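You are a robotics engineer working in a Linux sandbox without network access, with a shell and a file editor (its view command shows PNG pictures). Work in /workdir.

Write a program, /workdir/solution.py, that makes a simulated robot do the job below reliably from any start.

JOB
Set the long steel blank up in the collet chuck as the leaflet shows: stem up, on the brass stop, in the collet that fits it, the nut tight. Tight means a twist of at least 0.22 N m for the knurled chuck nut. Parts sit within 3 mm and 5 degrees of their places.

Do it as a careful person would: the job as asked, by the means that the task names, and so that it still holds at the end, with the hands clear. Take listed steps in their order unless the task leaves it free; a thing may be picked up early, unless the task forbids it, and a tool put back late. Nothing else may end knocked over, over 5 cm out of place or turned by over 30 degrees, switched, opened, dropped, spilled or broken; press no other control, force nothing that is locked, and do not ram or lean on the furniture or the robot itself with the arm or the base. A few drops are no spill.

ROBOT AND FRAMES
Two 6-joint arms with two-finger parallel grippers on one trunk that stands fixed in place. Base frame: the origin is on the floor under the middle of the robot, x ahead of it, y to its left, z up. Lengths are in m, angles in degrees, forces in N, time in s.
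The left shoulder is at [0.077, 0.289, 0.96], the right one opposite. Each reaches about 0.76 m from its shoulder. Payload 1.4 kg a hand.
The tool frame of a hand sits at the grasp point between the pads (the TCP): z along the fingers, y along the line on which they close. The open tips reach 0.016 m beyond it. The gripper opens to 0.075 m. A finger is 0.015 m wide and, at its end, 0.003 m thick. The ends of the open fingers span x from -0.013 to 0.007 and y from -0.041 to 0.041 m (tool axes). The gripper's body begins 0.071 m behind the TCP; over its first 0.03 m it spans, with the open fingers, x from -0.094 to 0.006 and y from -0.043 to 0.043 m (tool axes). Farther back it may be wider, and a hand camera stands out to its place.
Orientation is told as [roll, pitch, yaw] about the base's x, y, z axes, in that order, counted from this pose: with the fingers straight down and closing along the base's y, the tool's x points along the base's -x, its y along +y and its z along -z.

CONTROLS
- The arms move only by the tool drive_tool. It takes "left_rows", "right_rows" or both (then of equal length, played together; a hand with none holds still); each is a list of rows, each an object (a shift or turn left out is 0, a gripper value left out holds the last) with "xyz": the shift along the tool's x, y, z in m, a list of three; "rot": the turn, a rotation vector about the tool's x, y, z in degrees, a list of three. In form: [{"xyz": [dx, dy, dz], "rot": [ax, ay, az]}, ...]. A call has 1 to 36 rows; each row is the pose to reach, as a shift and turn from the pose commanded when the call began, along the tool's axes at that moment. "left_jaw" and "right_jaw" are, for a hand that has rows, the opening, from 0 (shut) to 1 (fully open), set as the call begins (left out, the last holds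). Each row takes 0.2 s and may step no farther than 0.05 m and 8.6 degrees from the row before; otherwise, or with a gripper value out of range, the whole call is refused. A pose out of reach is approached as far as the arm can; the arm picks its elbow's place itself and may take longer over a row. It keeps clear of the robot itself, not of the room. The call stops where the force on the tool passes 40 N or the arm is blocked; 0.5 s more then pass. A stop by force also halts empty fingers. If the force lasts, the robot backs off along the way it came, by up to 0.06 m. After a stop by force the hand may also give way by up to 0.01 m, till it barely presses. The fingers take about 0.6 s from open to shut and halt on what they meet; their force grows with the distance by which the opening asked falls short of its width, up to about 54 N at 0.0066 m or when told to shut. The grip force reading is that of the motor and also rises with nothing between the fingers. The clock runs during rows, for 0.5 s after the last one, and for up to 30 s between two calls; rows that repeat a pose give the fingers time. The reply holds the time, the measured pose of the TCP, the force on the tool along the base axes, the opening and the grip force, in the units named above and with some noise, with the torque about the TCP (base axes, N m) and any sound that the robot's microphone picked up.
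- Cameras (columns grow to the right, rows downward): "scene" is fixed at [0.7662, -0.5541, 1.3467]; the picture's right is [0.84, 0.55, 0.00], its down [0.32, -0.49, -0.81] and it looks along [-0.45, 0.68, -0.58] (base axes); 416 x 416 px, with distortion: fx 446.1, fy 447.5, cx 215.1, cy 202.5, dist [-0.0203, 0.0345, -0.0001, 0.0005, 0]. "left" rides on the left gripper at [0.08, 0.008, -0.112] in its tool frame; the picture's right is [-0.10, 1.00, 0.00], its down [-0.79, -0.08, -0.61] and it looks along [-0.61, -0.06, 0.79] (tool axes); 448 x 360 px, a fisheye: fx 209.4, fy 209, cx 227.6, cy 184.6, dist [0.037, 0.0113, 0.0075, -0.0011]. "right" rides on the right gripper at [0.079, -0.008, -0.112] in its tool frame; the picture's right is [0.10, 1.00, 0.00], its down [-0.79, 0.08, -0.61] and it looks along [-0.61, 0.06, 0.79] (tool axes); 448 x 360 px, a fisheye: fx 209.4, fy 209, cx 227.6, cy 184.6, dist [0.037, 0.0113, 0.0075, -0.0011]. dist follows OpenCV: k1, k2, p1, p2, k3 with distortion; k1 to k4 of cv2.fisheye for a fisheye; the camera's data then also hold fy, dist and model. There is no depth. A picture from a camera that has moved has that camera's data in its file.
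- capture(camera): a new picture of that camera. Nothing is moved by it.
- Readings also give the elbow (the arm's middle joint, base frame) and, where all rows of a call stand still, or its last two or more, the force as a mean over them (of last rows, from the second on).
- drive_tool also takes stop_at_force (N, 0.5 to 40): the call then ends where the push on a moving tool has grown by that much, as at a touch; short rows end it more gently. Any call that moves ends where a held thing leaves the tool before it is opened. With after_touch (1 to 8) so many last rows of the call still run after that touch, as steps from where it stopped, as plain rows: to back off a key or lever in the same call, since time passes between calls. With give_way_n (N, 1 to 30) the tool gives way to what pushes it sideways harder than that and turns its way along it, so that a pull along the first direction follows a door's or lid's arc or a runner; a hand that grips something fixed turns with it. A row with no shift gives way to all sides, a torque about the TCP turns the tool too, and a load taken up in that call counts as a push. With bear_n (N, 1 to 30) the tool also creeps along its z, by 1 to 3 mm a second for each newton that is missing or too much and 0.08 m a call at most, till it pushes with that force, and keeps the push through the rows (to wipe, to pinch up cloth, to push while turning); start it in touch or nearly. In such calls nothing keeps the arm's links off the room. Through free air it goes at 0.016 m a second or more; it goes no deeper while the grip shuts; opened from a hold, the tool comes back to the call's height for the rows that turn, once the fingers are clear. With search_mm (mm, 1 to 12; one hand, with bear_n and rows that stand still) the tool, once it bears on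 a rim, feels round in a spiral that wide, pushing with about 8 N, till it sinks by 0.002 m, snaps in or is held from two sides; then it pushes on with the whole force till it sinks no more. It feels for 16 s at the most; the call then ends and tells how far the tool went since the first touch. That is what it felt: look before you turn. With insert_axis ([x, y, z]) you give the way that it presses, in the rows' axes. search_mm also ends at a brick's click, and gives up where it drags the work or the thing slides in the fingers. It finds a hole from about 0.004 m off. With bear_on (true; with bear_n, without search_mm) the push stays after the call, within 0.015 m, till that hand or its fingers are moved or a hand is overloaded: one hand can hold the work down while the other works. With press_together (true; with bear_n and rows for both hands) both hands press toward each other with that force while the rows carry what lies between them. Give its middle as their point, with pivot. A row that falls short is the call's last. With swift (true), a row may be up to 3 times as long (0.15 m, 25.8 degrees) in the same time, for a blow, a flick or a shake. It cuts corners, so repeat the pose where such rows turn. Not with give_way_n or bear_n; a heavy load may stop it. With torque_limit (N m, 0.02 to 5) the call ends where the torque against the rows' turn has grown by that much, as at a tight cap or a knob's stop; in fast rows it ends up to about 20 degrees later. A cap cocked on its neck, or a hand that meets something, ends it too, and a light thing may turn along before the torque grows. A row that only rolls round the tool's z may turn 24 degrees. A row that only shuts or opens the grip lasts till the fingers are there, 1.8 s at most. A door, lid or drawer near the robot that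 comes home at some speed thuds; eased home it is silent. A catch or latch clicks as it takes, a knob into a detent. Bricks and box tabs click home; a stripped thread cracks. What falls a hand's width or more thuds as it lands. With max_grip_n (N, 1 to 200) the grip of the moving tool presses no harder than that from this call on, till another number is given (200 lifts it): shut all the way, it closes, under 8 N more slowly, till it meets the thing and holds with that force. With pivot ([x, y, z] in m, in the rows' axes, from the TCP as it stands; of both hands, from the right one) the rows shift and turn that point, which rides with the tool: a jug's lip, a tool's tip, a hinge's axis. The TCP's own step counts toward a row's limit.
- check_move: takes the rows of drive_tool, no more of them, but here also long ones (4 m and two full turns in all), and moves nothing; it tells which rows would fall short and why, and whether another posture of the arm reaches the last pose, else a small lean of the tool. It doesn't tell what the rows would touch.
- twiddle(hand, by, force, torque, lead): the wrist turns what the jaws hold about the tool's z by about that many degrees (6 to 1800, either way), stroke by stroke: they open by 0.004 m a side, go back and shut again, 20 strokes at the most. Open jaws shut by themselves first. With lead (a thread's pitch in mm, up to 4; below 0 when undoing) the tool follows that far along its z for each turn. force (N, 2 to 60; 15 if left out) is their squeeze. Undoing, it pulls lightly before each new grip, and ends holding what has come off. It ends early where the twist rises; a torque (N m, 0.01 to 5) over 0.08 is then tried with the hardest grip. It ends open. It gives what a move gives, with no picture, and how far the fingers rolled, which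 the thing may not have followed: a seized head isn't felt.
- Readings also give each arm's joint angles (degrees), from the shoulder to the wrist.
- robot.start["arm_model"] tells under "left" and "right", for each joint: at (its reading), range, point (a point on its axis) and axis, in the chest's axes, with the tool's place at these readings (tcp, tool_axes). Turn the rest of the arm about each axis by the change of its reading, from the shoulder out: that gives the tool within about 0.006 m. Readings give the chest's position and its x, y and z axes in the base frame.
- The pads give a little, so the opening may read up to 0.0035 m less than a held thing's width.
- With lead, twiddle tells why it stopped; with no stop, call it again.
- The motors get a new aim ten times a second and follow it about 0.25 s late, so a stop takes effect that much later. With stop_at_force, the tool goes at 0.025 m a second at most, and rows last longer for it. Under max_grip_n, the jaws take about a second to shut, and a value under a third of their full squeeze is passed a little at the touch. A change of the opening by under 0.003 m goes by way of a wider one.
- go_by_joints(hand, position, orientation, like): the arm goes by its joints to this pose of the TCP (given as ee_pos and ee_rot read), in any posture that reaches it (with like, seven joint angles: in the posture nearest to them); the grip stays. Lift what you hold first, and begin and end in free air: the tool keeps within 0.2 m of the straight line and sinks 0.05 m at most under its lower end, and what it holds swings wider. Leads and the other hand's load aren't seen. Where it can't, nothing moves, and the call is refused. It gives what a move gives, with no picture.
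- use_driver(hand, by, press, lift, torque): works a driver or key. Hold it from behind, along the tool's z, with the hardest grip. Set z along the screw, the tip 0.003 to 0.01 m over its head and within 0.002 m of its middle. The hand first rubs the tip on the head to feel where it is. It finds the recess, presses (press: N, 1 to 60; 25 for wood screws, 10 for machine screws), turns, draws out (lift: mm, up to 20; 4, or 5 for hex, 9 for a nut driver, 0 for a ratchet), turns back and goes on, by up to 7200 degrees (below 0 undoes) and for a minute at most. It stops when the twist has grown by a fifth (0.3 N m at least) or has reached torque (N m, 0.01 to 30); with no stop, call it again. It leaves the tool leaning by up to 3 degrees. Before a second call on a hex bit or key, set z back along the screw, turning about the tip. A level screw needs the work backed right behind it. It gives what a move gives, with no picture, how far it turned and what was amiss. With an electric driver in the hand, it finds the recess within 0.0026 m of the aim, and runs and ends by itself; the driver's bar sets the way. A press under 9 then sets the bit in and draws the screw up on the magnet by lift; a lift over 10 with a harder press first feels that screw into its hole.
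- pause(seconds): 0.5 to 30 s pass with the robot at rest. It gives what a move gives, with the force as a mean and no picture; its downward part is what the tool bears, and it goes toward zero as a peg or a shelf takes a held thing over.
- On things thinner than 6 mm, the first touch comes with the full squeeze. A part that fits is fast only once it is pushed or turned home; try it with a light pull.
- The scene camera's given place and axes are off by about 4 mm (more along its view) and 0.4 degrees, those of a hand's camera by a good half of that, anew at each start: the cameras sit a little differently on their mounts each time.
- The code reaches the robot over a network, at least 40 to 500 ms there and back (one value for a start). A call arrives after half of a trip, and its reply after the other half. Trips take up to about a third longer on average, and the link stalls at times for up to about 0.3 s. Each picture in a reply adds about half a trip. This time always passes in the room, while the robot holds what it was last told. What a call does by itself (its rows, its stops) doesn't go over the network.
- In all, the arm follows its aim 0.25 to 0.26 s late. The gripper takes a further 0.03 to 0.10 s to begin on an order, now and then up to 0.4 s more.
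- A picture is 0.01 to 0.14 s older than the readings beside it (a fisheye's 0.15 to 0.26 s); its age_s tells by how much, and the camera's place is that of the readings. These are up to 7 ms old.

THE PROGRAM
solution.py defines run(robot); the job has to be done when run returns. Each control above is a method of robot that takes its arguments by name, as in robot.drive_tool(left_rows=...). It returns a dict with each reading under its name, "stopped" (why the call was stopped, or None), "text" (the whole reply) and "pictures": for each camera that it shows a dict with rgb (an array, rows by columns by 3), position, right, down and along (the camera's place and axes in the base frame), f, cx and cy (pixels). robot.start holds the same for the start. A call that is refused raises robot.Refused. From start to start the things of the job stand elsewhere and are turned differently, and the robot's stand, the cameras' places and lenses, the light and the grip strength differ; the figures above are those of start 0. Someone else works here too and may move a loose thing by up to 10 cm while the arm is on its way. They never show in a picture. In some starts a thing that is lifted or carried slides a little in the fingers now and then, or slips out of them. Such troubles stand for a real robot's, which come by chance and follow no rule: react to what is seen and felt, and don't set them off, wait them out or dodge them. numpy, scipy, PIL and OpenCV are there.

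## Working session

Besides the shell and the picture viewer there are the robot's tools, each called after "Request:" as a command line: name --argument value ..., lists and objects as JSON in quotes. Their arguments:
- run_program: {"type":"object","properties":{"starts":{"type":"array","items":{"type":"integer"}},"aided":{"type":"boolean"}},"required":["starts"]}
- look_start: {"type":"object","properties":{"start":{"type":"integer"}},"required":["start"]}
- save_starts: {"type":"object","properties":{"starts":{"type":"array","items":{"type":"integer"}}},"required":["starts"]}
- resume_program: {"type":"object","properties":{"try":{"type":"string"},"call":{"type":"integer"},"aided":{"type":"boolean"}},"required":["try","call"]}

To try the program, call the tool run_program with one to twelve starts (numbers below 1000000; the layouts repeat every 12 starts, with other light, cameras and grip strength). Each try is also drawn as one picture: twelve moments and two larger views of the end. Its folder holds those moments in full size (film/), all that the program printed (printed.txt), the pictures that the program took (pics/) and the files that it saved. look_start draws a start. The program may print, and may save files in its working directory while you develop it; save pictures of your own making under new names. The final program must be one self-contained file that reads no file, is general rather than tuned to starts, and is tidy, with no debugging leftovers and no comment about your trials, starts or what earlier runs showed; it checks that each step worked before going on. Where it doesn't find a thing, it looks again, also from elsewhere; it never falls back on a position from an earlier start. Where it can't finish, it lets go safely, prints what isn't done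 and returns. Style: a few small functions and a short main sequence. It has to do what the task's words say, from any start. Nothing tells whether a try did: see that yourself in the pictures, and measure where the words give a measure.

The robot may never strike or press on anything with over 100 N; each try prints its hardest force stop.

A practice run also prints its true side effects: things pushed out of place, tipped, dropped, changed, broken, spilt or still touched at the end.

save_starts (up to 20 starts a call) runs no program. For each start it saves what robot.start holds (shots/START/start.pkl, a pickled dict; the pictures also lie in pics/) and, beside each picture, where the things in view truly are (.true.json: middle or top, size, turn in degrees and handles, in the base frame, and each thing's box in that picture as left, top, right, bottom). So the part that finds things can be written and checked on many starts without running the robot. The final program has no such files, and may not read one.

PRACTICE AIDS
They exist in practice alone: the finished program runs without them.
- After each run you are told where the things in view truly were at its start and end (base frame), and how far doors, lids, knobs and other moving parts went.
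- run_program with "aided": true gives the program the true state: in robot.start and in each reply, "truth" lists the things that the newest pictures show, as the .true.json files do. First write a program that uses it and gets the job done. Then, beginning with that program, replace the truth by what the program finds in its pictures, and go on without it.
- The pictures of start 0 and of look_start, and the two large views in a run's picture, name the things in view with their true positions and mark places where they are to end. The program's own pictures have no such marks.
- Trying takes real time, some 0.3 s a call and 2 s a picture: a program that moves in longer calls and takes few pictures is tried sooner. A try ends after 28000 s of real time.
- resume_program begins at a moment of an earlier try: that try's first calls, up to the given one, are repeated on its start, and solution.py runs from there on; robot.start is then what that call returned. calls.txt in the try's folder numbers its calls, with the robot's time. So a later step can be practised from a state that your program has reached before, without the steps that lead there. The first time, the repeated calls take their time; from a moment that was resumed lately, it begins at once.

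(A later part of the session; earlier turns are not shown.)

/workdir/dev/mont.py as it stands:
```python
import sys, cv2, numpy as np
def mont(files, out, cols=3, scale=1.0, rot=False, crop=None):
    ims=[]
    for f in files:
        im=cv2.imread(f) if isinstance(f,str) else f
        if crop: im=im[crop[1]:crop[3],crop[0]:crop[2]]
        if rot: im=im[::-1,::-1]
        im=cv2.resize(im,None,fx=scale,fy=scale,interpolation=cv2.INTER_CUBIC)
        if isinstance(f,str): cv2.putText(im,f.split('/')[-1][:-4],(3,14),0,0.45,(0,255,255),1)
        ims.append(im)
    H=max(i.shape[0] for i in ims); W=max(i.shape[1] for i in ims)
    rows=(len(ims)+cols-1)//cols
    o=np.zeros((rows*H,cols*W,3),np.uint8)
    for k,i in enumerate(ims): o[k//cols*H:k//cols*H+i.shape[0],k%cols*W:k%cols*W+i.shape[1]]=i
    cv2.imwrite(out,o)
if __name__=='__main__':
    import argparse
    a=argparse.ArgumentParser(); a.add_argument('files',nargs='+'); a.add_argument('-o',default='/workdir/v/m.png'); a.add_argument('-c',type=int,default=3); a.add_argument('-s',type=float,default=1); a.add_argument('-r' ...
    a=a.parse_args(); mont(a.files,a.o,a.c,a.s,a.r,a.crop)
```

```bash
cd /workdir/dev && cat p4.py; cat dbg.py inj.py b.sh; cat o.sh s.sh r.sh
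```

```text
# ---------------------------------------------------------------- taking a part

PAD, SPARE, SQUEEZE, BUMP, REGRIP = 0.009, 0.018, 40, 22, 5


def use(bench, arm):
    """Make an arm the working one."""
    if arm is not bench.arm:
        park(bench, bench.arm)
        if not arm.calibrated and not sight_chuck(bench, arm, bench.chuck(0.012)):
            park(bench, arm)
            bench.arms.remove(arm)
            raise Lost(f"the {arm.side} hand does not see the chuck")
        bench.arm = arm
    if not arm.calibrated:
        calibrate(bench, arm)


def grip_at(height, yaw, lean):
    """The pose of the TCP, in a part's frame, with the pads at this height."""
    return hand_pose(height * Z, yaw * DEG, lean * DEG) @ pose(-PAD * Z)


def backed(tcp):
    """The pose from which the hand comes to a grip."""
    return pose(0.018 * Z) @ tcp @ pose(-0.03 * Z)


def effort(bench, arm, poses, width, but):
    """How awkward it is to work through these poses."""
    total = 0
    for tcp in poses:
        total += strain(bench, arm, tcp, width, but) if total < np.inf else 0
    return total + norm(arm.readings_at(poses[0])[4:]) ** 2 / 4 if total < np.inf else total


def plan_seating(bench, arm, part, grip):
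    """The best pose of a part, held with this grip, where it is let go in the chuck: (effort, frame)."""
    frames = [pose(bench.chuck(part.drop), turn * DEG * Z) for turn in range(0, 360, 10)]
    return min(((effort(bench, arm, [frame @ grip, pose(0.07 * Z) @ frame @ grip], 2 * part.radius + 0.012, ["nose"]), frame)
                for frame in frames), key=lambda option: option[0])


def holds(bench, part, frame):
    """The ways to hold a part that rests at a pose: {(arm, lean to the part's axis): (effort, pose of the TCP)}."""
    found, level = {}, np.arctan2(frame[2, 1], frame[2, 0]) / DEG
    depth = part.radius if is_lying(frame) else part.grip if frame[2, 2] > 0 else part.length - part.grip
    floor = placed(frame, part.grip * Z)[2] - depth
    for yaw, lean in product((level, level + 180) if is_lying(frame) else range(0, 360, 10), range(-180, 180, 5)):
        tcp = frame @ grip_at(part.grip, yaw, lean)
        tcp[2, 3] += max(0, floor + 0.002 - placed(tcp, FINGER[1:3])[:, 2].min())
        for arm in bench.arms if tcp[2, 2] < -0.55 else ():
            cost = effort(bench, arm, [tcp, backed(tcp), pose(0.025 * Z) @ tcp], 2 * part.radius + SPARE, [part.name])
            if cost < found.get((arm, lean), [np.inf])[0] and bench.clearance(arm.spheres(tcp, 2 * part.radius), [part.name]) > 0.002:
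                found[arm, lean] = cost, tcp
    return found


def free_spots(bench, part):
    """A few places on the bare bench, with room round them and near the robot."""
    places = grid(bench.chuck(0), 0.25, 0.01)
    votes = sum(is_green(*colours) - 0.5 * np.isfinite(colours[0]) for colours in (view.colours(places) for view in bench.views))
    bare = share(votes > 0, 0, 0.012 + max(part.grip, part.radius), 0.01) > 0.97
    spots = []
    for place in sorted(places[bare], key=lambda place: 0.3 * min(norm(place - arm.shoulder) for arm in bench.arms)
                        - min(bench.clearance(np.r_[place + 0.05 * Z, 0][None], [part.name]), 0.06)):
        if len(spots) < 3 and norm(place - bench.chuck(0)) < 0.19 and all(norm(place - other) > 0.06 for other in spots):
            spots.append(place)
    return spots


def rests(bench, part):
    """The poses in which a part could be put down, each with the ways to hold it there."""
    frames = [pose(place * [1, 1, 0]) @ attitude for place in free_spots(bench, part)
              for tilt in part.tilts for attitude in part.attitudes(tilt, 0)]
    return [(frame, holds(bench, part, frame)) for frame in frames]


def plan_grip(bench, part):
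    """The best way to take a part: the arm, the pose of the TCP, and where to put the part down if it needs a new grip."""
    def best(options):
        return min(((cost + ahead[hold][0], hold) for hold, (cost, _) in options.items() if hold in ahead),
                   key=lambda option: option[0], default=(np.inf, None))

    ahead = {(arm, lean): (plan_seating(bench, arm, part, grip_at(part.grip, 0, lean))[0] + abs(lean) / 15, None)
             for arm in bench.arms for lean in range(-55, 61, 5)}
    here = holds(bench, part, part.frame())
    for frame, options in rests(bench, part) * 3 if best(here)[0] > 2 * REGRIP else ():
        onward = best(options)[0] + REGRIP
        for hold, (cost, tcp) in options.items():
            if cost + onward < ahead.get(hold, [np.inf])[0]:
                ahead[hold] = cost + onward, (frame, tcp)
    cost, hold = best(here)
    if cost == np.inf:
        raise Trouble(f"the {part.name} is out of reach")
    log('plan', part.name, hold[0].side, hold[1], np.array([cost, here[hold][0]]), hold[0].readings_at(here[hold][1]) / DEG, ahead[hold][1] and ('VIA', ahead[hold][1][0][:3, 2:].T))
    return hold[0], here[hold][1], ahead[hold][1]


def watch(bench, arm, part):
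    """Look at a part that rests somewhere; it must still be there."""
    view = bench.look(arm)
    if not fit(view, part) or part.patch.likeness([view], part.foot()[None], part.frame()[:3, 2], alone=False)[0] < 0.15:
        raise Lost(f"the {part.name} is not where it was")
    part.rests_flat()


def settle(arm, miss, tolerance):
    """Shift the hand until miss(), the way that it has still to go, is short; tell whether it came there untouched."""
    for attempt in range(6):
        way = miss()
        log('   miss', way * 1000)
        if norm(way / tolerance) < MM * (1 + attempt / 3):
            return True
        if arm.drive(arm.line(pose(way * (0.7 if attempt else 1)) @ arm.tcp(), 0.003), stop_at_force=BUMP):
            break
    return False


def pick(bench, part):
    """Take a part; tell where to put it down if it needs a new grip."""
    def miss(aim):
        watch(bench, arm, part)
        return (aim(part.frame() @ grip) - arm.tcp())[:3, 3]

    for _ in range(3):
        (arm, tcp, rest), planned = plan_grip(bench, part), part.frame()
        grip, width = inv(planned) @ tcp, 2 * part.radius + SPARE
        use(bench, arm)
        travel(bench, arm, arm.ascent(backed(tcp))[3], width)
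        watch(bench, arm, part)
        travel(bench, arm, backed(part.frame() @ grip))
        settle(arm, lambda: miss(backed), 5)
        if norm(rotvec(inv(planned) @ part.frame())) < 6 * DEG:
            break
    arm.drive(arm.line(part.frame() @ grip @ pose(-0.015 * Z), 0.005), stop_at_force=BUMP)
    watch(bench, arm, part)
    arm.drive(arm.line(part.frame() @ grip, 0.005), stop_at_force=BUMP)
    if settle(arm, lambda: miss(np.array), (1.3, 1.3, 1.5)):
        arm.drive([arm.tcp()] * 2, 0, max_grip_n=SQUEEZE)
    log('width', arm.width * 1000)
    if abs(arm.width + 0.001 - 2 * part.radius) > 0.003:
        arm.drive([arm.tcp()] * 2 + arm.line(backed(arm.tcp()), 0.008), width)
        raise Lost(f"the fingers did not get the {part.name}")
    held = inv(arm.tcp()) @ part.frame()
    held = pose(placed(held, part.grip * Z) * [1, 0, 1], np.arctan2(held[0, 2], held[2, 2]) * Y) @ pose(-part.grip * Z)
    part.put(arm.tcp() @ held, IN_HAND, arm)
    arm.held = part
    arm.drive(arm.line(pose(0.025 * Z) @ arm.tcp(), 0.005))
    return rest


def release(arm):
    arm.let_go()
    arm.drive(arm.line(backed(arm.tcp()), 0.008))


def put_down(bench, rest=None):
    """Put what the working hand holds on the bench: at this pose with this pose of the TCP, or where it is easiest."""
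    arm, part = bench.arm, bench.arm.held
    if rest is None:
        lean = np.arctan2(*-part.anchor[[0, 2], 2]) / DEG
        options = [(cost + abs((other - lean + 180) % 360 - 180), frame, tcp) for frame, options in rests(bench, part)
                   for (holder, other), (cost, tcp) in options.items() if holder is arm]
        rest = min(options, key=lambda option: option[0])[1:]
    frame, tcp = rest
    tcp = pose(max(0, placed(frame - tcp @ part.anchor, part.grip * Z)[2]) * Z) @ tcp
    travel(bench, arm, pose(0.025 * Z) @ tcp)
    bench.look(arm)
    arm.drive(arm.line(tcp, 0.004), stop_at_force=13)
    part.fallen = True
    release(arm)


# ---------------------------------------------------------------- seating a part

IN_HAND, SLID = margins(0.6, 0.2, 0.8, 0.3, 0.8), margins(1.5, 0.2, 4, 0.3, 3)


def track(bench, arm, part):
    """Look how a part sits in the fingers."""
    view = bench.look(arm)
    bench.belief.put(part.name, np.zeros(6), SLID)
    share, slid = fit(view, part), part.frame()
    bench.belief.put(part.name, np.zeros(6), IN_HAND)
    if share > fit(view, part) + 0.07:
        log('SLID')
        part.put(slid, IN_HAND, arm)
    note_held(bench, part)


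def insert(bench, arm, part):
    """Carry a part to the chuck and lower it into place; tell whether it went in."""
    def miss():
        track(bench, arm, part)
        return frame[:3, 3] + (part.rim + 0.006 - part.drop) * Z - part.foot()

    def lower(height):
        goal = pose((height - part.drop) * Z) @ frame @ inv(part.frame()) @ arm.tcp()
        return not arm.drive(arm.line(goal, 0.004), stop_at_force=BUMP)

    top = max(post[3] for post in bench.posts["nose"]) - BENCH
    for attempt, offset in enumerate((0, 0, -0.0025, 0.0025)):
        grip = inv(part.frame()) @ arm.tcp()
        frame = plan_seating(bench, arm, part, grip)[1]
        travel(bench, arm, pose((top + 0.02 - part.drop) * Z) @ frame @ grip)
        track(bench, arm, part)
        frame[:3, 3] = bench.chuck(part.drop) + offset * np.cross(arm.tcp()[:3, 1], Z)
        if lower(part.rim + 0.006) and settle(arm, miss, (0.6, 0.6, 4) if part.name in ("blank", "nut") else (1, 1, 4)):
            stopped = arm.drive(arm.line(pose(frame[:3, 3] - 0.001 * Z - part.foot()) @ arm.tcp(), 0.003), stop_at_force=9 + 2 * attempt)
            log('insert', bool(stopped), (part.foot() - bench.chuck(0)) * 1000, arm.force)
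            if part.foot()[2] < BENCH + part.drop + 0.005:
                return True
    arm.drive(arm.line(pose((BENCH + top + 0.02 - part.foot()[2]) * Z) @ arm.tcp(), 0.008))
    return False


def seat_error(view, part):
    """How far over its seat a view shows a part in the chuck; infinite if it is not there."""
    part.put(pose(np.r_[part.belief["chuck"][:2], BENCH + part.seat]), margins(0.1, 0.1, 4, 2, 2))
    return part.foot()[2] - BENCH - part.seat if fit(view, part) else np.inf


def is_seated(bench, part):
    """Look whether a part sits in the chuck. The stop shows only from right above."""
    arm, before = bench.arm, part.frame()
    yaw = bearing(arm, bench.chuck(0))
    if part.name == "stop":
        goals = (hand_pose(bench.chuck(0.1) + 0.06 * heading(yaw + turn * DEG), yaw + turn * DEG, lean * DEG)
                 for turn in range(-110, 111, 10) for lean in (-10, 0, 10))
        travel(bench, arm, min(goals, key=lambda goal: strain(bench, arm, goal, 0.05)), 0.05)
        view = bench.look(arm)
        log('brass', np.nanmean(view.colours(grid(bench.chuck(0.05), 0.004, MM)), (1, 2)), view.shows(is_brass, grid(bench.chuck(0.05), 0.004, MM)).mean(), unit(view.camera()[:3, 3] - bench.chuck(0.05)))
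        return norm(before[:2, 3] - bench.chuck(0)[:2]) < 0.008 and before[2, 3] < BENCH + 0.075
    travel(bench, arm, vantage(bench, arm, bench.chuck(0.085), yaw, 25 * DEG, 0.08), 0.06)
    error = seat_error(bench.look(arm), part)
    log('seated?', part.name, round(error * 1000, 1))
    part.put(before, LOOSE)
    return abs(error) < 0.004


def seat(bench, part):
    """Bring a part into the chuck, wherever it is and whatever becomes of it on the way."""
    lost = part.anchor is None
    for _ in range(9):
        try:
            if lost:
                hunt(bench, part)
            rest = pick(bench, part)
            if rest or not insert(bench, bench.arm, part):
                put_down(bench, rest)
            else:
                release(bench.arm)
        except Lost as trouble:
            print(trouble)
            log('LOST', trouble)
        log_truth()
        if part.anchor is not None and norm((part.foot() - bench.chuck(0))[:2]) < 0.04 and is_seated(bench, part):
            bench.loose.remove(part)
            bench.posts["nose"].append((*bench.chuck(0)[:2], part.radius, BENCH + part.seat + part.length))
            return
        lost = True
    raise Trouble(f"the {part.name} could not be brought to the chuck")


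# ---------------------------------------------------------------- the nut

PITCH, TWIST, TIGHT_AT, STEP = 1.5 * MM, 0.4, 0.064, 6


def plan_stroke(bench, nut):
    """The arm that turns the nut best, and the yaws of the hand through a stroke."""
    options = []
    for arm in bench.arms:
        cost = [effort(bench, arm, [pose(bench.chuck(height)) @ grip_at(nut.grip, yaw, 0) for height in (TIGHT_AT, 0.095)],
                       0.054, ["nose"]) for yaw in range(0, 360, STEP)] * 2
        options += [(max(cost[first:first + count]) + 40 / count + 0.5 * (arm is not bench.arm), arm,
                     STEP * np.arange(first, first + count)[::-1]) for first in range(360 // STEP) for count in range(5, 26)]
    best = min(options, key=lambda option: option[0])
    if best[0] == np.inf:
        raise Trouble("no hand reaches the nut from above")
    log('stroke plan', best[1].side, best[0], best[2][[0, -1]])
    return best[1:]


def tighten(bench, nut):
    """Screw the nut down stroke by stroke until it holds the twist."""
    def at(yaw):
        return pose(bench.chuck(level + (yaw - yaws[0]) / 360 * PITCH)) @ grip_at(nut.grip, yaw, 0)

    arm, yaws = plan_stroke(bench, nut)
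    level, turned = nut.seat, 0
    use(bench, arm)
    travel(bench, arm, pose(0.027 * Z) @ at(yaws[0]), 0.054)
    bench.look(arm)
    arm.drive(arm.line(at(yaws[0]), 0.005), stop_at_force=BUMP)
    while turned < 6 * 360:
        level = nut.seat + np.clip(seat_error(bench.look(arm), nut), -0.005, 0.002)
        arm.drive([at(yaws[0])] * 2, 0, max_grip_n=SQUEEZE)
        stopped = arm.drive([at(yaw) for yaw in yaws[1:]], torque_limit=TWIST)
        stroke = -rotvec(arm.tcp() @ inv(at(yaws[0])))[2] / DEG
        turned += stroke
        log('stroke', stroke, turned, arm.torque, arm.force)
        twists = []
        if stopped:
            while len(twists) < 8 and sum(twist > TWIST for twist in twists) < 2:
                arm.drive([arm.tcp() @ pose(turn=2 * DEG * Z)] * 2)
                twists.append(arm.torque[2])
            log('twists', twists)
            stroke = -rotvec(arm.tcp() @ inv(at(yaws[0])))[2] / DEG
        arm.drive([arm.tcp()], 0.054)
        arm.drive([at(yaw) for yaw in np.linspace(yaws[0] - stroke, yaws[0], int(abs(stroke) / 7) + 2)[1:]])
        if sum(twist > TWIST for twist in twists) >= 2:
            level = nut.seat + seat_error(bench.look(arm), nut)
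            print('tight', round(turned), round(level * 1000, 1), np.array(twists))
            arm.drive(arm.line(pose(0.027 * Z) @ arm.tcp(), 0.008))
            return
    raise Trouble("the nut does not come tight")


def run(robot):
    bench = Bench(robot)
    survey(bench)
    parts = list(bench.loose)
    for part in parts:
        seat(bench, part)
    tighten(bench, parts[-1])
    park(bench, bench.arm)


# ---- development wrapper
import pickle as _pickle, time as _time, traceback as _tb
np.set_printoptions(suppress=True, linewidth=220, precision=2)
DBG = {'log': [], 'out': [], 'truth': {}}
def log(*a): DBG['out'].append(f"[{len(DBG['log'])}] " + ' '.join(' '.join(str(x).split()) for x in a))
class _Rec:
    def __init__(s, robot):
        s.robot, s.start, s.Refused = robot, robot.start, robot.Refused
        DBG['truth'].update({t['name']: t for t in robot.start.get('truth', [])})
    def __getattr__(s, name):
        def call(**kw):
            r = getattr(s.robot, name)(**kw)
            DBG['log'].append([name, kw, r])
            DBG['truth'].update({t['name']: t for t in r.get('truth', [])})
            extra = [l for l in r['text'].split('\n') if not l.startswith(('left', 'right', 'chest', 'clock', 'taken', 'stops so far'))]
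            if r['stopped'] or extra: log('   !', name, r['stopped'], extra)
            return r
        return call
_register = Bench.register
def _reg(self, view, seen):
    px = view.pixels(list(seen.values())); P = lambda: view.pixels(np.array([p for _, p in self.landmarks()])[list(seen)])
    a = norm(P() - px, axis=1); t = view.hand(); _register(self, view, seen); d = view.hand()
    DBG['log'][-1][2]['seen'] = ([self.landmarks()[i][0] for i in seen], list(seen), px)
    log('  reg', view.arm.side[0], ''.join(map(str, seen)), a.max().round(1), norm(P() - px, axis=1).max().round(1), ((d[:3, 3] - t[:3, 3]) * 1000).round(1))
Bench.register = _reg
_look = Bench.look
def _lk(self, arm):
    v = _look(self, arm); DBG['log'][-1][2]['est'] = dict(q=v.q, width=v.width, hand=v.hand(), mount=arm.mount(), chuck=self.belief['chuck'], belief=(self.belief.mean.copy(), self.belief.cov.copy(), dict(self.belief.slots)))
    return v
Bench.look = _lk
TN = {'stop': 'depth stop', 'collet': 'red-ringed collet', 'blank': 'long steel blank', 'nut': 'knurled chuck nut'}
def tr(n):
    t = DBG['truth'].get(TN[n]); return t and f"{n}:{np.round(np.array(t['centre']) * 1000)} tilt {t['tilt']} yaw {t['yaw']}"
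def log_truth(): log('truth', *[tr(n) for n in TN])
def note_fit(view, part, found, points, share, miss, which):
    DBG['last'] = (found, points, miss, which)
    f = part.frame(); DBG['log'][-1][2].setdefault('fits', []).append((part.name, f, found, view.pixels(placed(f, points)), view.pixels(placed(f, part.length / 2 * Z)), share))
    log('  fit', part.name, round(share, 2), 'mid', (placed(f, part.length / 2 * Z) * 1000).round(1), 'd', (part.belief[part.name][:5] / [MM, MM, MM, DEG, DEG]).round(1), 'swell', part.belief[part.name + ' swell'].round(1), tr(part.name))
def note_held(bench, part):
    t = DBG['truth'].get(TN[part.name]); c = DBG['truth'].get('collet board')
    if not t: return
    ch = placed(pose(c['centre'], c['yaw'] * DEG * Z), [0.160, -0.054, 0]); f = part.frame()
    e = placed(f, part.length / 2 * Z) - bench.chuck(0) - (t['centre'] - np.r_[ch[:2], BENCH])
    log('  held', part.name, 'err', (e * 1000).round(1), 'tilt', round(np.degrees(np.arccos(f[2, 2])), 1), t['tilt'], 'foot', ((part.foot() - bench.chuck(0)) * 1000).round(1))
_run = run
def run(robot):
    DBG.update(log=[], out=[], truth={}); t = _time.process_time()
    try: _run(_Rec(robot))
    except Exception as e: DBG['out'].append(_tb.format_exc()); print('CRASH', repr(e)[:200])
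    log('cpu', _time.process_time() - t)
    open('out.txt', 'w').write('\n'.join(DBG['out']) + '\n')
    _pickle.dump((robot.start, DBG['log']), open('log.pkl', 'wb'))


# ---- drops put in for practice
_travel, _seat = travel, seat
def travel(bench, arm, goal, width=None):
    if arm.held and arm.held.name in DBG['drop']:
        DBG['drop'].remove(arm.held.name); way = route(bench, arm, goal, 0); k = min(DBG['rng'].integers(1, 12), len(way) - 1)
        arm.drive(way[:k]); part, arm.held = arm.held, None
        arm.drive(way[k:k + 2], 2 * part.radius + 0.006); log('DROP', part.name, part.foot() * 1000); arm.held = part
        arm.drive([arm.tcp()], 0)
    _travel(bench, arm, goal, width)
def seat(bench, part):
    if 'drop' not in DBG or part.name == 'stop':
        DBG['rng'] = np.random.default_rng(int(bench.robot.start['pictures']['left']['rgb'].sum())); DBG['drop'] = list(DROPS)
    try: _seat(bench, part)
    except Trouble as e:
        print('FAIL', e); log('FAIL', e)
        if bench.arm.held: put_down(bench)
        if part.name == 'collet': DBG['nocollet'] = 1
def tighten(bench, nut): pass
DROPS = ('stop', 'collet', 'blank', 'nut')
cd /workdir/dev; cat p1.py p2.py p3.py p4.py dbg.py $1 > ../solution.py
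#!/bin/sh
# o.sh RUN first last
grep -v ' reg ' /workdir/runs/$1/out.txt | grep '^\[' | sed -E 's/swell \[[^]]*\]//; s/ tilt 0 yaw[^ ]* [-0-9.]*//g; s/ \[ ?-?0\. -?0\. 1\.\]//; s/stopped in row ([0-9]+) \([a-z]+ hand\): the (force|held thing|torque)[^[]*/STOP(\1 \2) /; s/\[.stopped in.*//' | awk -F'[][]' -v a=${2:-0} -v b=${3:-9999} '$2>=a && $2<=b' | cut -c1-160
#!/bin/sh
# s.sh PREFIX : one line a run
for d in $(ls -d /workdir/runs/$1* | sort -V); do echo "$(basename $d): $(awk '/plan (stop|collet|blank|nut)/{printf "| %s %s%s ", $3, substr($4,1,1), $5; h=0} /held/&&!/thing/{if(!h){s=$0; sub(/.*err /,"",s); sub(/ foot.*/,"",s); printf "%s ", s}; h=1} /SLID/{printf "SLID%s ",$1} /LOST/{printf "LOST%s ",$1} /insert True/{printf "BLOCK%s ",$1} /! drive/&&!/torque grew/{printf "!%s ",$1}' $d/out.txt)"; done
#!/bin/sh
# r.sh PREFIX : recovery log
for d in $(ls -d /workdir/runs/$1* | sort -V); do echo "== $(basename $d)"; awk '/\] plan /{p=$3} /\] DROP/{p=$3} (/\] locate/&&$3==p)||/\] (plan|DROP|FAIL|brass|seated|SLID|insert True)/||/LOST/&&!/slipped/||/! drive/&&!/torque grew|held thing/{print} /\] plan /{h=0} /\] held/&&!h{print; h=1}' $d/out.txt | sed -E 's/array//; s/ None$//; s/ foot.*//; s/ yaw [-0-9.]*//; s/ ?\[ ?-?0\. -?0\. 1\.\ ?]//; s/(plan [a-z]+ [a-z]+ [-0-9]+ \[[^]]*\]) \[[^]]*\]/\1/; s/\[.stopped in.*//' | cut -c1-120; done
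```

```bash
cd /workdir/dev && cat off.py; cat t31.py; cat fits.py; ls /workdir/runs | tail -30; ls /workdir/runs/022_start12 | head
```

```text
import sys,pickle,os,glob; sys.path.insert(0,'/workdir'); sys.path.insert(0,'/workdir/dev')
from solution import *
import solution as S
from mont import mont
class R0:
    def __init__(s,start): s.start=start
def load(run):
    start,L=pickle.load(open(glob.glob(f'/workdir/runs/{run}/log.pkl')[0],'rb'))
    b=Bench(R0(start)); V=[]
    for i,(name,kw,r) in enumerate(L):
        if name=='capture':
            c=kw['camera']; arm={'left':b.arms[0],'right':b.arms[1]}.get(c)
            v=View(r['pictures'][c],arm); v.i=i+1; v.r=r; v.name=c; V.append(v)
        elif 'left_ee_pos' in r:
            for a in b.arms: a.note(r)
    return b,V,L
def restore(b,v):
    m,c,s=v.r['est']['belief']; b.belief.mean,b.belief.cov,b.belief.slots=m.copy(),c.copy(),{k:x for k,x in s.items() if k!='swell'}; [b.belief.put(n+' swell',np.zeros(3),.5) for n in TN if n+' swell' not in b.belief]
def bgr(x): return np.ascontiguousarray(np.clip(np.nan_to_num(x),0,255).astype(np.uint8)[...,::-1])
def zoom(v,centre,w=62,h=75,s=5,pts=(),rot=True,gain=1.1):
    c=(v.pixels(centre) if len(centre)==3 else np.array(centre)).round().astype(int)
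    im=cv2.copyMakeBorder(bgr(v.rgb*gain),300,300,300,300,0)[300+c[1]-h:300+c[1]+h,300+c[0]-w:300+c[0]+w]
    im=cv2.resize(im,None,fx=s,fy=s,interpolation=cv2.INTER_CUBIC)
    cols=[(0,255,255),(255,0,255),(0,255,0),(255,128,0)]
    for k,P in enumerate(pts):
        P=np.asarray(P)
        for p in (v.pixels(P) if P.shape[-1]==3 else P):
            q=(p-c+[w,h]+.5)*s-.5; cv2.circle(im,(int(round(q[0])),int(round(q[1]))),1,cols[k%4],-1)
    return np.ascontiguousarray(im[::-1,::-1]) if rot else im
TN={'stop':'depth stop','collet':'red-ringed collet','blank':'long steel blank','nut':'knurled chuck nut'}
def truth(L,upto=None):
    T={}
    for n,kw,r in L[:upto]: T.update({t['name']:t for t in r.get('truth',[])})
    return T
def recal(run,n=8):
    b,V,L=load(run); scene=V[0]; near=next(chuck_candidates([scene])); b.leaflet=find_leaflet([scene],near); S.DBG['log']=[[0,0,{}]]
    for k in range(1,len(V),8):
        W=V[k:k+8]; arm=W[0].arm
        if k>n or arm.calibrated or len(W)<8: break
        it=iter(W)
        def view():
            v=next(it); arm.q=v.q; keep = np.exp(-abs(arm.q - arm.seen_at).max() / (30 * DEG) - 0.06); b.belief.loosen(arm.errors[2], arm.PLAY*[2,1,1,1,1,1] * np.sqrt(1 - keep ** 2), keep); arm.seen_at=arm.q; return v
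        arm.view=view; t=S.travel; S.travel=lambda *a:None; va=S.vantage; S.vantage=lambda *a:1
        S.sight_chuck(b,arm,near); S.calibrate(b,arm); S.travel=t; S.vantage=va
    return b,V,L
from off import *
import time
b,V,L=recal(sys.argv[1]); S.DBG['out']=[]; b.arm=b.arms[0]
for part in b.loose: locate(b,b.views,part)
b.posts=find_posts(b); rng=np.random.default_rng(1)
for part in list(b.loose):
    print(part.name,np.array(free_spots(b,part))[:,:2].round(3).tolist()); f0=part.frame()
    for tilt in part.tilts:
        A=part.attitudes(tilt,0)
        for a in A[::max(1,len(A)//4)]:
            part.put(pose(f0[:3,3]*[1,1,0])@a,LOOSE); t=time.time(); S.DBG['out']=['']
            try: plan_grip(b,part)
            except Trouble as e: print(e)
            print(' ',a[:3,2],S.DBG['out'][-1][9:].replace('array',''),round(time.time()-t,1))
    b.loose.remove(part)
# montage of the fits of a run: fits.py RUN [first [last [half-size [cols [step]]]]]
from off import *
a=[int(x) for x in sys.argv[2:]]; lo,hi,h,cols,st=a+[0,9999,50,6,1][len(a):]
b,V,L=load(sys.argv[1]); tiles=[]; c=None
for v in V:
    if not lo<=v.i<=hi or v.arm is None: continue
    F=v.r.get('fits',[])
    if F: c=F[-1][4]
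    elif c is None and lo==0: continue
    elif 'est' in v.r: restore(b,v); c=v.pixels(b.chuck(.08),v.r['est']['hand']@v.r['est']['mount'])
    else: continue
    t=zoom(v,np.clip(c,0,440),h,h,min(8,950/h/cols),pts=[F[-1][2],F[-1][3]] if F else [],gain=1.3); cv2.putText(t,f"{v.i}"+(f" {F[-1][5]:.2f}" if F else ''),(2,14),0,.5,(0,255,255)); tiles.append(t)
mont(tiles[::st],'/workdir/v/m.png',cols,1)
016_start8
016_start9
017_start0
017_start3
017_start4
017_start9
018_start4
019_start0
019_start3
019_start4
019_start9
020_start0
020_start1
020_start10
020_start11
020_start2
020_start3
020_start4
020_start5
020_start6
020_start7
020_start8
020_start9
021_start6
022_start12
022_start13
022_start14
022_start16
022_start18
022_start23
calls.txt
film
film.png
log.pkl
out.txt
pics
printed.txt
solution.py
```

```bash
cd /workdir/dev && sh r.sh 022 | head -150
```

```text
== 022_start12
[34] plan stop right 30 [2.37 0.37]
[87] DROP stop [ 584.85 -109.01 820.04]
[100] locate stop 0.94 [ 603.9 -104.7 725.1] [-0.85 -0.53 0.02] stop:[600. -90. 728.] tilt 90
[100] FAIL the stop is out of reach
[100] plan collet left 5 [0.34 0. ]
[110] LOST the collet is not where it was
[121] locate collet 0.81 [521.2 85.1 738.7] [ 0.01 -0. 1. ] collet:[513. 98. 738.] tilt 0
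[121] plan collet left 10 [1.13 0.47]
[141] ! drive_tool None ['heard: thud']
[141] DROP collet [503.66 76.92 843.55]
[155] locate collet 0.09 [ 663.6 -153.5 747.7] collet:[547. 123. 738.] tilt 180
[155] FAIL the collet is out of reach
[155] plan blank right 30 [2. 0.]
[175] ! drive_tool None ['heard: thud']
[175] DROP blank [585.32 -18.29 832.04]
[190] locate blank 0.21 [407.7 204.4 722.1] [ 0.41 -0.89 0.19] blank:[680. 10. 726.] tilt 90
[190] FAIL the blank is out of reach
[190] plan nut left 5 [0.58 0.25]
[210] DROP nut [480.65 41.83 819.54]
[226] locate nut 0.92 [466.2 64.7 732.9] [-0.01 -0. 1. ] nut:[457. 77. 733.] tilt 0
[226] plan nut left 0 [0.3 0. ]
[248] held nut err [-0.2 0.4 -0.3] tilt 1.9 1
[251] SLID
[261] seated? nut 1.0
== 022_start13
[33] plan stop left 5 [0.51 0. ]
[49] ! drive_tool None ['heard: thud']
[49] DROP stop [413.01 -0.42 835.97]
[55] brass [59.72 59.09 57.38] 0.0 [ 0.02 -0.04 1. ]
[67] locate stop 0.91 [446.9 56.8 734.7] stop:[428. 66. 735.] tilt 0
[67] plan stop left 5 [0.65 0.26]
[84] held stop err [-0.9 0.7 -0.1] tilt 0.3 0
[94] brass [138.57 107.74 46.33] 1.0 [ 0.02 -0.04 1. ]
[94] plan collet left 15 [1. 0.]
[111] DROP collet [474.16 8.43 843.06]
[126] locate collet 0.8 [481.9 137.9 733. ] [0.25 0.96 0.16] collet:[464. 148. 731.] tilt 81
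[126] plan collet left -95 [8.92 0.46] ('VIA', ([[-0.86, -0.5 , 0.14], [ 0.44, 0.14, 0.73]]))
[159] locate collet 0.84 [421.7 129.8 733.3] [-0.88 -0.45 0.13] collet:[404. 139. 731.] tilt 81
[159] plan collet right -40 [3.32 0.06]
[207] held collet err [ 1.4 -0.6 0.9] tilt 1.4 3
[218] seated? collet 1.2
[218] plan blank right 30 [2. 0.]
[238] ! drive_tool None ['heard: thud']
[238] DROP blank [589.82 -43.14 853.36]
[252] locate blank 0.37 [462.7 -98.4 731.2] [-0.61 0.74 -0.28] blank:[454. -93. 731.] tilt 102
[252] plan blank right 120 [10.88 0.78] ('VIA', ([[-0.26, 0.97, 0. ], [ 0.44, 0.07, 0.73]]))
[286] locate blank 0.82 [430.4 114.2 727. ] [-0.25 0.97 -0.06] blank:[417. 123. 726.] tilt 90
[286] plan blank left -55 [5.04 0.77]
[309] held blank err [-1. 0.7 0.4] tilt 0.2 0
[323] seated? blank -1.0
[323] plan nut left 25 [1.67 0. ]
[343] ! drive_tool None ['heard: thud']
[343] DROP nut [577.21 65.53 858.95]
[357] locate nut 0.82 [603. 60.3 733.7] nut:[589. 73. 733.] tilt 0
[357] plan nut left 30 [2.04 0.04]
[375] held nut err [-1.1 -0.6 1. ] tilt 0.4 1
[387] seated? nut 0.7
== 022_start14
[33] plan stop right 0 [0.31 0.07]
[78] ! drive_tool None ['heard: thud']
[78] DROP stop [400.81 -88.22 844.86]
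[92] locate stop 0.93 [399.2 -94.8 735. ] stop:[395. -87. 735.] tilt 0
[92] plan stop right 0 [0.27 0.16]
[110] held stop err [1.3 0.1 0.1] tilt 0.3 1
[121] brass [116.36 91.02 37.68] 1.0 [-0.02 -0.03 1. ]
[121] plan collet right 10 [0.68 0.01]
[138] DROP collet [491.7 -26.26 821.93]
[151] locate collet 0.82 [484.6 -45.8 729.2] [-0.98 0.14 0.13] collet:[480. -37. 731.] tilt 81
[151] plan collet left -50 [5.82 1.9 ]
[174] held collet err [-1.4 0.8 2.8] tilt 1.2 2
[190] seated? collet 0.2
[190] plan blank right 35 [2.36 0.03]
[225] ! drive_tool None ['heard: thud']
[225] DROP blank [597.4 -19.66 856.78]
[239] locate blank 0.54 [605.8 -19.9 770.9] [0.01 0. 1. ] blank:[603. -8. 772.] tilt 0
[239] plan blank right 30 [2.17 0.17]
[258] held blank err [-0.3 -0.7 1. ] tilt 0.2 1
[270] seated? blank -0.8
[270] plan nut left 0 [0.23 0.01]
[292] DROP nut [494.69 133.97 805.12]
[305] locate nut 0.78 [498.3 142.1 733. ] nut:[492. 152. 733.] tilt 0
[305] plan nut left 0 [0.24 0.03]
[323] held nut err [0.3 1.4 0.3] tilt 1.3 1
[342] seated? nut 0.8
== 022_start16
[33] plan stop left 20 [1.33 0. ]
[52] ! drive_tool None ['heard: thud']
[52] DROP stop [543.06 111.61 843.15]
[65] locate stop 0.88 [637.8 191.8 727.7] [-0.65 0.76 0. ] stop:[630. 194. 728.] tilt 90
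[65] plan stop left -45 [4.49 0.89]
[85] SLID
[85] held stop err [1.5 2.4 0.8] tilt 6.3 1
[97] brass [123.78 97.23 43.17] 1.0 [ 0.03 -0.02 1. ]
[97] plan collet left 15 [1. 0.]
[114] DROP collet [576. 182.06 803.85]
[128] locate collet 0.36 [663.5 162.4 730.1] [0.97 0.21 0.12] collet:[683. 166. 731.] tilt 81
[128] FAIL the collet is out of reach
[128] plan blank right 40 [2.67 0. ]
[147] LOST the right hand does not see the chuck
[160] locate blank 0.12 [477.1 127.7 772.2] [0. 0.01 1. ] blank:[624. -27. 772.] tilt 0
[160] FAIL the blank is out of reach
[160] plan nut left 20 [1.76 0.41]
[178] DROP nut [446.75 178.14 806.73]
[191] locate nut 0.62 [440.9 178. 739.6] [-0.24 0.16 0.96] nut:[432. 179. 738.] tilt 16
[191] plan nut left 5 [0.55 0.15]
[209] held nut err [0.1 1. 0.5] tilt 0.8 0
[218] SLID
[224] seated? nut 1.5
== 022_start18
[30] plan stop left 0 [0. 0.]
[49] DROP stop [408.01 445.32 826.46]
[63] locate stop 0.95 [409.6 446.2 735.1] stop:[424. 444. 735.] tilt 0
[63] plan stop left 0 [0. 0.]
[80] held stop err [-0.2 1.3 -0.2] tilt 0.3 1
[93] brass [93.68 73.7 29.17] 1.0 [ 0.06 -0.03 1. ]
[93] plan collet left 0 [0. 0.]
[110] DROP collet [345.18 329.6 838.61]
[116] seated? collet inf
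[128] locate collet 0.66 [425.3 167.8 732. ] [ 0.58 -0.81 0.12] collet:[437. 164. 731.] tilt 81
[128] plan collet left 115 [9.4 0.19] ('VIA', ([[0.99, 0. , 0.14], [0.31, 0.44, 0.73]]))
[144] LOST the collet is not where it was
[156] locate collet 0.59 [424.2 168.9 733.2] [ 0.6 -0.79 0.1 ] collet:[437. 164. 731.] tilt 81
[156] plan collet left 115 [9.49 0.13] ('VIA', ([[0.99, 0. , 0.14], [0.31, 0.45, 0.73]]))
[190] locate collet 0.73 [326.8 443.7 731. ] [ 0.99 -0.03 0.13] collet:[340. 442. 731.] tilt 81
[190] plan collet left 55 [4.15 0.19]
[210] held collet err [ 0.2 0.2 -0.6] tilt 0.4 1
[217] ! drive_tool stopped in row 10 (left hand): the force on the tool changed by as much as was asked; the commanded p
[217] insert True [ 0.9 -0.37 54.5 ] [-7.1 1.2 7.1]
[223] seated? collet 0.2
[223] plan blank left 0 [0.43 0.43]
[244] ! drive_tool None ['heard: thud']
[244] DROP blank [511.94 373.12 855.38]
[260] locate blank 0.36 [384.5 490.6 725.8] [ 0.44 0.89 -0.06] blank:[394. 480. 726.] tilt 90
[260] plan blank left 100 [10.44 0.21] ('VIA', ([[ 0.26, -0.97, 0. ], [ 0.39, 0.54, 0.73]]))
[296] locate blank 0.8 [408.4 496.5 728.2] [ 0.23 -0.97 -0. ] blank:[422. 495. 726.] tilt 90
[296] plan blank left -45 [4.22 1.01]
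[322] held blank err [1. 1.3 1.7] tilt 0.1 1
[336] seated? blank -0.7
[336] plan nut left 0 [0.68 0.68]
[353] ! drive_tool None ['heard: thud']
[353] DROP nut [255.69 356.72 844.7 ]
[370] locate nut 0.59 [235.3 349.9 734.3] nut:[248. 348. 733.] tilt 0
[370] plan nut left 0 [0.29 0.29]
== 022_start23
[32] plan stop left 5 [2.65 2.31]
[54] ! drive_tool None ['heard: thud']
[54] DROP stop [471.57 129.24 843.05]
[68] locate stop 0.86 [481.4 209.7 737.7] [-0.11 -0.99 0. ] stop:[495. 203. 738.] tilt 91
[68] plan stop left 90 [10.43 0.62] ('VIA', ([[-0.26, -0.97, 0. ], [ 0.43, -0. , 0.73]]))
```

```bash
cd /workdir/dev && tail -25 /workdir/runs/022_start18/out.txt | cut -c1-200; sh r.sh 022_start23 | tail -32; sh o.sh 022_start23 285 312
```

```text
         ~~~~^^^^^^^^^^^^^
  File "solution.py", line 1286, in run
    seat(bench, part)
    ~~~~^^^^^^^^^^^^^
  File "solution.py", line 1357, in seat
    try: _seat(bench, part)
         ~~~~~^^^^^^^^^^^^^
  File "solution.py", line 1209, in seat
    rest = pick(bench, part)
  File "solution.py", line 1098, in pick
    arm.drive(arm.line(part.frame() @ grip, 0.005), stop_at_force=BUMP)
    ~~~~~~~~~^^^^^^^^^^^^^^^^^^^^^^^^^^^^^^^^^^^^^^^^^^^^^^^^^^^^^^^^^^
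  File "solution.py", line 394, in drive
    stopped = self.note(self.robot.drive_tool(**{self.side + "_rows": rows}, **options), way[:, 0])
                        ~~~~~~~~~~~~~~~~~~~~~^^^^^^^^^^^^^^^^^^^^^^^^^^^^^^^^^^^^^^^^^^
  File "solution.py", line 1302, in call
    r = getattr(s.robot, name)(**kw)
           ~~~~~~~~~~~~^^
Refused: the rows must be a list of 1 to 36 entries

[396] cpu 166.092508329
[68] locate stop 0.86 [481.4 209.7 737.7] [-0.11 -0.99 0. ] stop:[495. 203. 738.] tilt 91
[68] plan stop left 90 [10.43 0.62] ('VIA', ([[-0.26, -0.97, 0. ], [ 0.43, -0. , 0.73]]))
[97] locate stop 0 [480.9 195. 861.7] [-0.11 -0.99 -0. ] stop:[537. 232. 744.] tilt 58
[110] locate stop 0 [480.9 195. 861.7] [-0.11 -0.99 -0. ] stop:[537. 232. 744.] tilt 58
[121] locate stop 0 [480.9 195. 861.7] [-0.11 -0.99 -0. ] stop:[537. 232. 744.] tilt 58
[132] locate stop 0 [480.9 195. 861.7] [-0.11 -0.99 -0. ] stop:[537. 232. 744.] tilt 58
[132] FAIL the stop was not found
[132] plan collet left 10 [0.89 0.22]
[149] ! drive_tool None ['heard: thud']
[149] DROP collet [526.34 144.1 826.51]
[162] locate collet 0.84 [518.9 159.5 730.1] [-0.98 0.16 0.13] collet:[533. 152. 731.] tilt 81
[162] FAIL the collet is out of reach
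[162] plan blank right 35 [2.33 0. ]
[214] DROP blank [581.18 -5.4 855.18]
[228] locate blank 0.56 [598.2 -33.8 760.5] [ 0.01 -0. 1. ] blank:[612. -41. 762.] tilt 0
[228] plan blank right 30 [2. 0.]
[250] held blank err [ 1.1 -0.9 0.8] tilt 0.3 1
[265] seated? blank inf
[276] locate blank 0.38 [432.4 243.7 725. ] [-0.09 -0.99 0.07] blank:[485. 75. 782.] tilt 0
[276] FAIL the blank is out of reach
[276] plan nut left 30 [2.12 0.12]
[310] LOST the fingers did not get the nut
[322] locate nut 0.93 [590.2 45.2 733.4] nut:[604. 38. 733.] tilt 0
[322] plan nut left 30 [2.17 0.17]
[341] DROP nut [571.03 53.89 846.93]
[356] locate nut 0.91 [577.4 110.2 732.5] nut:[591. 103. 733.] tilt 0
[356] plan nut left 20 [1.37 0.04]
[385] LOST the fingers did not get the nut
[396] locate nut 0.94 [576.4 109.7 733.6] nut:[591. 103. 733.] tilt 0
[396] plan nut left 20 [1.35 0.01]
[414] held nut err [ 1.3 -0.2 -0. ] tilt 0.1 0
[429] seated? nut 1.6
[287] fit nut 0.98 mid [590.6 45.7 732. ] d [ 5.9 1.9 -1. 0. 0. ]  nut:[604. 38. 733.]
[287] conform nut 0.2 [ 5.9 1.9 -1. 0. 0. ]
[287] miss [ 0.36 0.71 -0.73]
[290] fit nut 0.92 mid [590.5 45.6 732.3] d [ 5.8 1.7 -0.7 0. 0. ]  nut:[604. 38. 733.]
[290] conform nut 0.1 [ 5.8 1.7 -0.7 0. 0. ]
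[293] fit nut 0.82 mid [590.4 45.5 732.2] d [ 5.8 1.6 -0.8 -0. 0. ]  nut:[604. 38. 733.]
[293] conform nut 0.1 [ 5.8 1.6 -0.8 -0. 0. ]
[293] miss [-0.88 1.02 0.65]
[296] fit nut 0.83 mid [590.5 45.3 732.5] d [ 5.8 1.5 -0.5 -0. 0.1]  nut:[604. 38. 733.]
[296] conform nut 0.0 [ 5.8 1.5 -0.5 -0. 0.1]
[296] miss [ 2.35 -0.74 3.41]
[299] fit nut 0.82 mid [590.5 45.6 732.3] d [ 5.8 1.8 -0.7 -0. 0.1]  nut:[604. 38. 733.]
[299] conform nut 0.1 [ 5.8 1.8 -0.7 -0. 0.1]
[299] miss [-1. 0.89 -2.39]
[302] fit nut 0.81 mid [590.6 45.5 732.4] d [ 5.9 1.7 -0.6 -0. 0. ]  nut:[604. 38. 733.]
[302] conform nut 0.1 [ 5.9 1.7 -0.6 -0. 0. ]
[302] miss [ 1.7 -0.66 2.55]
[305] fit nut 0.82 mid [590.6 45.6 732. ] d [ 6. 1.7 -1. -0. 0. ]  nut:[604. 38. 733.]
[305] conform nut 0.2 [ 6. 1.7 -1. -0. 0. ]
[305] miss [-1.98 1.03 -2.89]
[308] fit nut 0.8 mid [590.7 45.6 732.2] d [ 6. 1.7 -0.8 -0. 0.1]  nut:[604. 38. 733.]
[308] conform nut 0.1 [ 6. 1.7 -0.8 -0. 0.1]
[308] miss [ 2.07 -1.34 2.83]
[309] width 60.1
[310] LOST the fingers did not get the nut
[310] truth stop:[537. 232. 744.] tilt 58 yaw -31.0 collet:[533. 152. 731.] tilt 81 yaw 124.0 blank:[485. 75. 782.] nut:[604. 38. 733.]
```

```bash
cd /workdir/dev && cat t26.py; cat t29.py; python3 t26.py 022_start23 286 310 | cut -c1-220; sh o.sh 022_start18 371 397 | cut -c1-140
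```

```text
from off import *
b,V,L=load(sys.argv[1])
for i in range(int(sys.argv[2]),int(sys.argv[3])+1):
    n,kw,r=L[i-1]
    if n!='drive_tool': continue
    s='left' if 'left_rows' in kw else 'right'; R=kw[s+'_rows']
    print(i,s,len(R),np.array(R[-1]['xyz'])*1000,np.array(R[-1]['rot']),{k:v for k,v in kw.items() if 'rows' not in k},np.array(r[s+'_ee_pos'])*1000,r[s+'_ee_rot'],r[s+'_contact_force'],r[s+'_wrist_torque'],r[s+'_grip_width'],r['stopped'])
# aimed against reached poses
from off import *
def P(r,s): return pose(r[s+'_ee_pos'],Rotation.from_euler('xyz',r[s+'_ee_rot'],degrees=True).as_rotvec())@DOWN
for run in [os.path.basename(p) for a in sys.argv[2:] for p in sorted(glob.glob('/workdir/runs/'+a))]:
    start,L=pickle.load(open(f'/workdir/runs/{run}/log.pkl','rb')); prev=start
    for i,(n,kw,r) in enumerate(L):
        if n=='drive_tool':
            s='left' if 'left_rows' in kw else 'right'; sg=1 if s=='left' else -1; R=kw[s+'_rows'][-1]; aim=P(prev,s)@pose(R['xyz'],np.array(R['rot'])*DEG); got=P(r,s)
            if norm((aim-got)[:3,3])>float(sys.argv[1])/1000 and not r['stopped']:
                print(run,i+1,s[0],len(kw[s+'_rows']),'q',(joints(sg,aim)/DEG).round(0),'dq',((joints(sg,got)-joints(sg,aim))/DEG).round(1),((got-aim)[:3,3]*1000).round(0),r[s+'_contact_force'],r[s+'_wrist_torque'],round(r['clock']-prev['clock'],1))
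        if 'left_ee_pos' in r: prev=r
288 left 7 [ 8.93  2.15 31.41] [ 0.   -0.21  0.01] {'stop_at_force': 22} [592.9  34.8 759.6] [-3.8, -30.6, 13.6] [-4.8, 2.1, 1.2] [-0.02, -0.02, 0.03] 0.0601 None
291 left 4 [-0.78 -0.49 15.37] [ 0.25 -0.07  0.19] {'stop_at_force': 22} [602.2  34.2 746.4] [-4.1, -31.1, 13.5] [-7.8, 3.9, 1.7] [-0.01, -0.04, 0.02] 0.0601 None
294 left 1 [ 0.21  1.14 -0.94] [-0. -0.  0.] {'stop_at_force': 22} [599.9  35.6 744.2] [-3.8, -30.8, 13.3] [8.1, -4.7, -2.2] [0.03, 0.01, 0.04] 0.0601 None
297 left 1 [-2.52 -0.95 -1.28] [ 0. -0. -0.] {'stop_at_force': 22} [602.5  34.5 749.2] [-4.2, -31.2, 13.5] [-7.7, 4.1, 1.7] [-0.01, -0.07, 0.06] 0.0601 None
300 left 1 [1.33 0.85 1.12] [-0.  0.  0.] {'stop_at_force': 22} [600.6  35.7 745.4] [-3.9, -30.9, 13.4] [4.9, -3.8, -1.2] [0.02, -0.02, 0.02] 0.0601 None
303 left 1 [-1.83 -0.78 -0.98] [ 0. -0. -0.] {'stop_at_force': 22} [603.7  34.1 749.7] [-4.2, -31.2, 13.6] [-6.6, 3.6, 0.9] [-0.02, -0.03, 0.0] 0.0601 None
306 left 1 [2.07 1.1  1.08] [-0.  0.  0.] {'stop_at_force': 22} [600.1  36.1 744.8] [-3.7, -30.8, 13.4] [4.6, -2.6, -1.6] [0.05, 0.03, 0.02] 0.0601 None
309 left 1 [-2.05 -1.3  -1.06] [ 0. -0. -0.] {'stop_at_force': 22} [604.   34.4 750.6] [-4.3, -31.3, 13.7] [-5.6, 3.5, 0.3] [-0.07, -0.06, 0.01] 0.0601 None
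310 left 8 [ -9.22  -2.13 -45.42] [ 0.01  0.05 -0.02] {'left_jaw': 0.8} [588.   32.5 790.4] [-4.1, -30.9, 13.1] [4.6, -2.1, -0.8] [-0.02, -0.05, -0.02] 0.0601 None
[373] fit nut 0.76 mid [235.2 350.1 734. ] d [-2.2 -2.1 1. -0. -0.1]  nut:[248. 348. 733.]
[373] conform nut 0.1 [-2.2 -2.1 1. -0. -0.1]
[377] fit nut 0.8 mid [236.5 349.7 732.6] d [-1. -2.6 -0.4 0. -0.1]  nut:[248. 348. 733.]
[377] conform nut 0.0 [-1. -2.6 -0.4 0. -0.1]
[377] miss [ -17.99 -21.44 -147.29]
[380] fit nut 1.0 mid [236.6 349.9 732.6] d [-0.8 -2.4 -0.4 0. -0.1]  nut:[248. 348. 733.]
[380] conform nut 0.0 [-0.8 -2.4 -0.4 0. -0.1]
[380] miss [ 23.21 -83.41 -261.65]
[383] fit nut 0.97 mid [236.5 349.9 732.7] d [-1. -2.3 -0.3 0. -0. ]  nut:[248. 348. 733.]
[383] conform nut 0.0 [-1. -2.3 -0.3 0. -0. ]
[383] miss [ 23.54 -84.85 -261.7 ]
[386] fit nut 0.97 mid [236.3 350. 732.7] d [-1.2 -2.3 -0.3 0. -0. ]  nut:[248. 348. 733.]
[386] conform nut 0.0 [-1.2 -2.3 -0.3 0. -0. ]
[386] miss [ 22.63 -87.95 -263.26]
[389] fit nut 0.97 mid [236.2 350.1 732.7] d [-1.2 -2.1 -0.3 0. -0. ]  nut:[248. 348. 733.]
[389] conform nut 0.0 [-1.2 -2.1 -0.3 0. -0. ]
[389] miss [ 22.06 -89.7 -263.56]
[392] fit nut 0.97 mid [236.4 349.8 732.9] d [-1. -2.5 -0.1 0. -0. ]  nut:[248. 348. 733.]
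[392] conform nut 0.0 [-1. -2.5 -0.1 0. -0. ]
[392] miss [ 20.95 -91.76 -265.19]
[396] fit nut 0.92 mid [236.4 349.7 732.9] d [-1. -2.5 -0.1 0. -0. ]  nut:[248. 348. 733.]
[396] conform nut 0.0 [-1. -2.5 -0.1 0. -0. ]
[396] cpu 166.092508329
```

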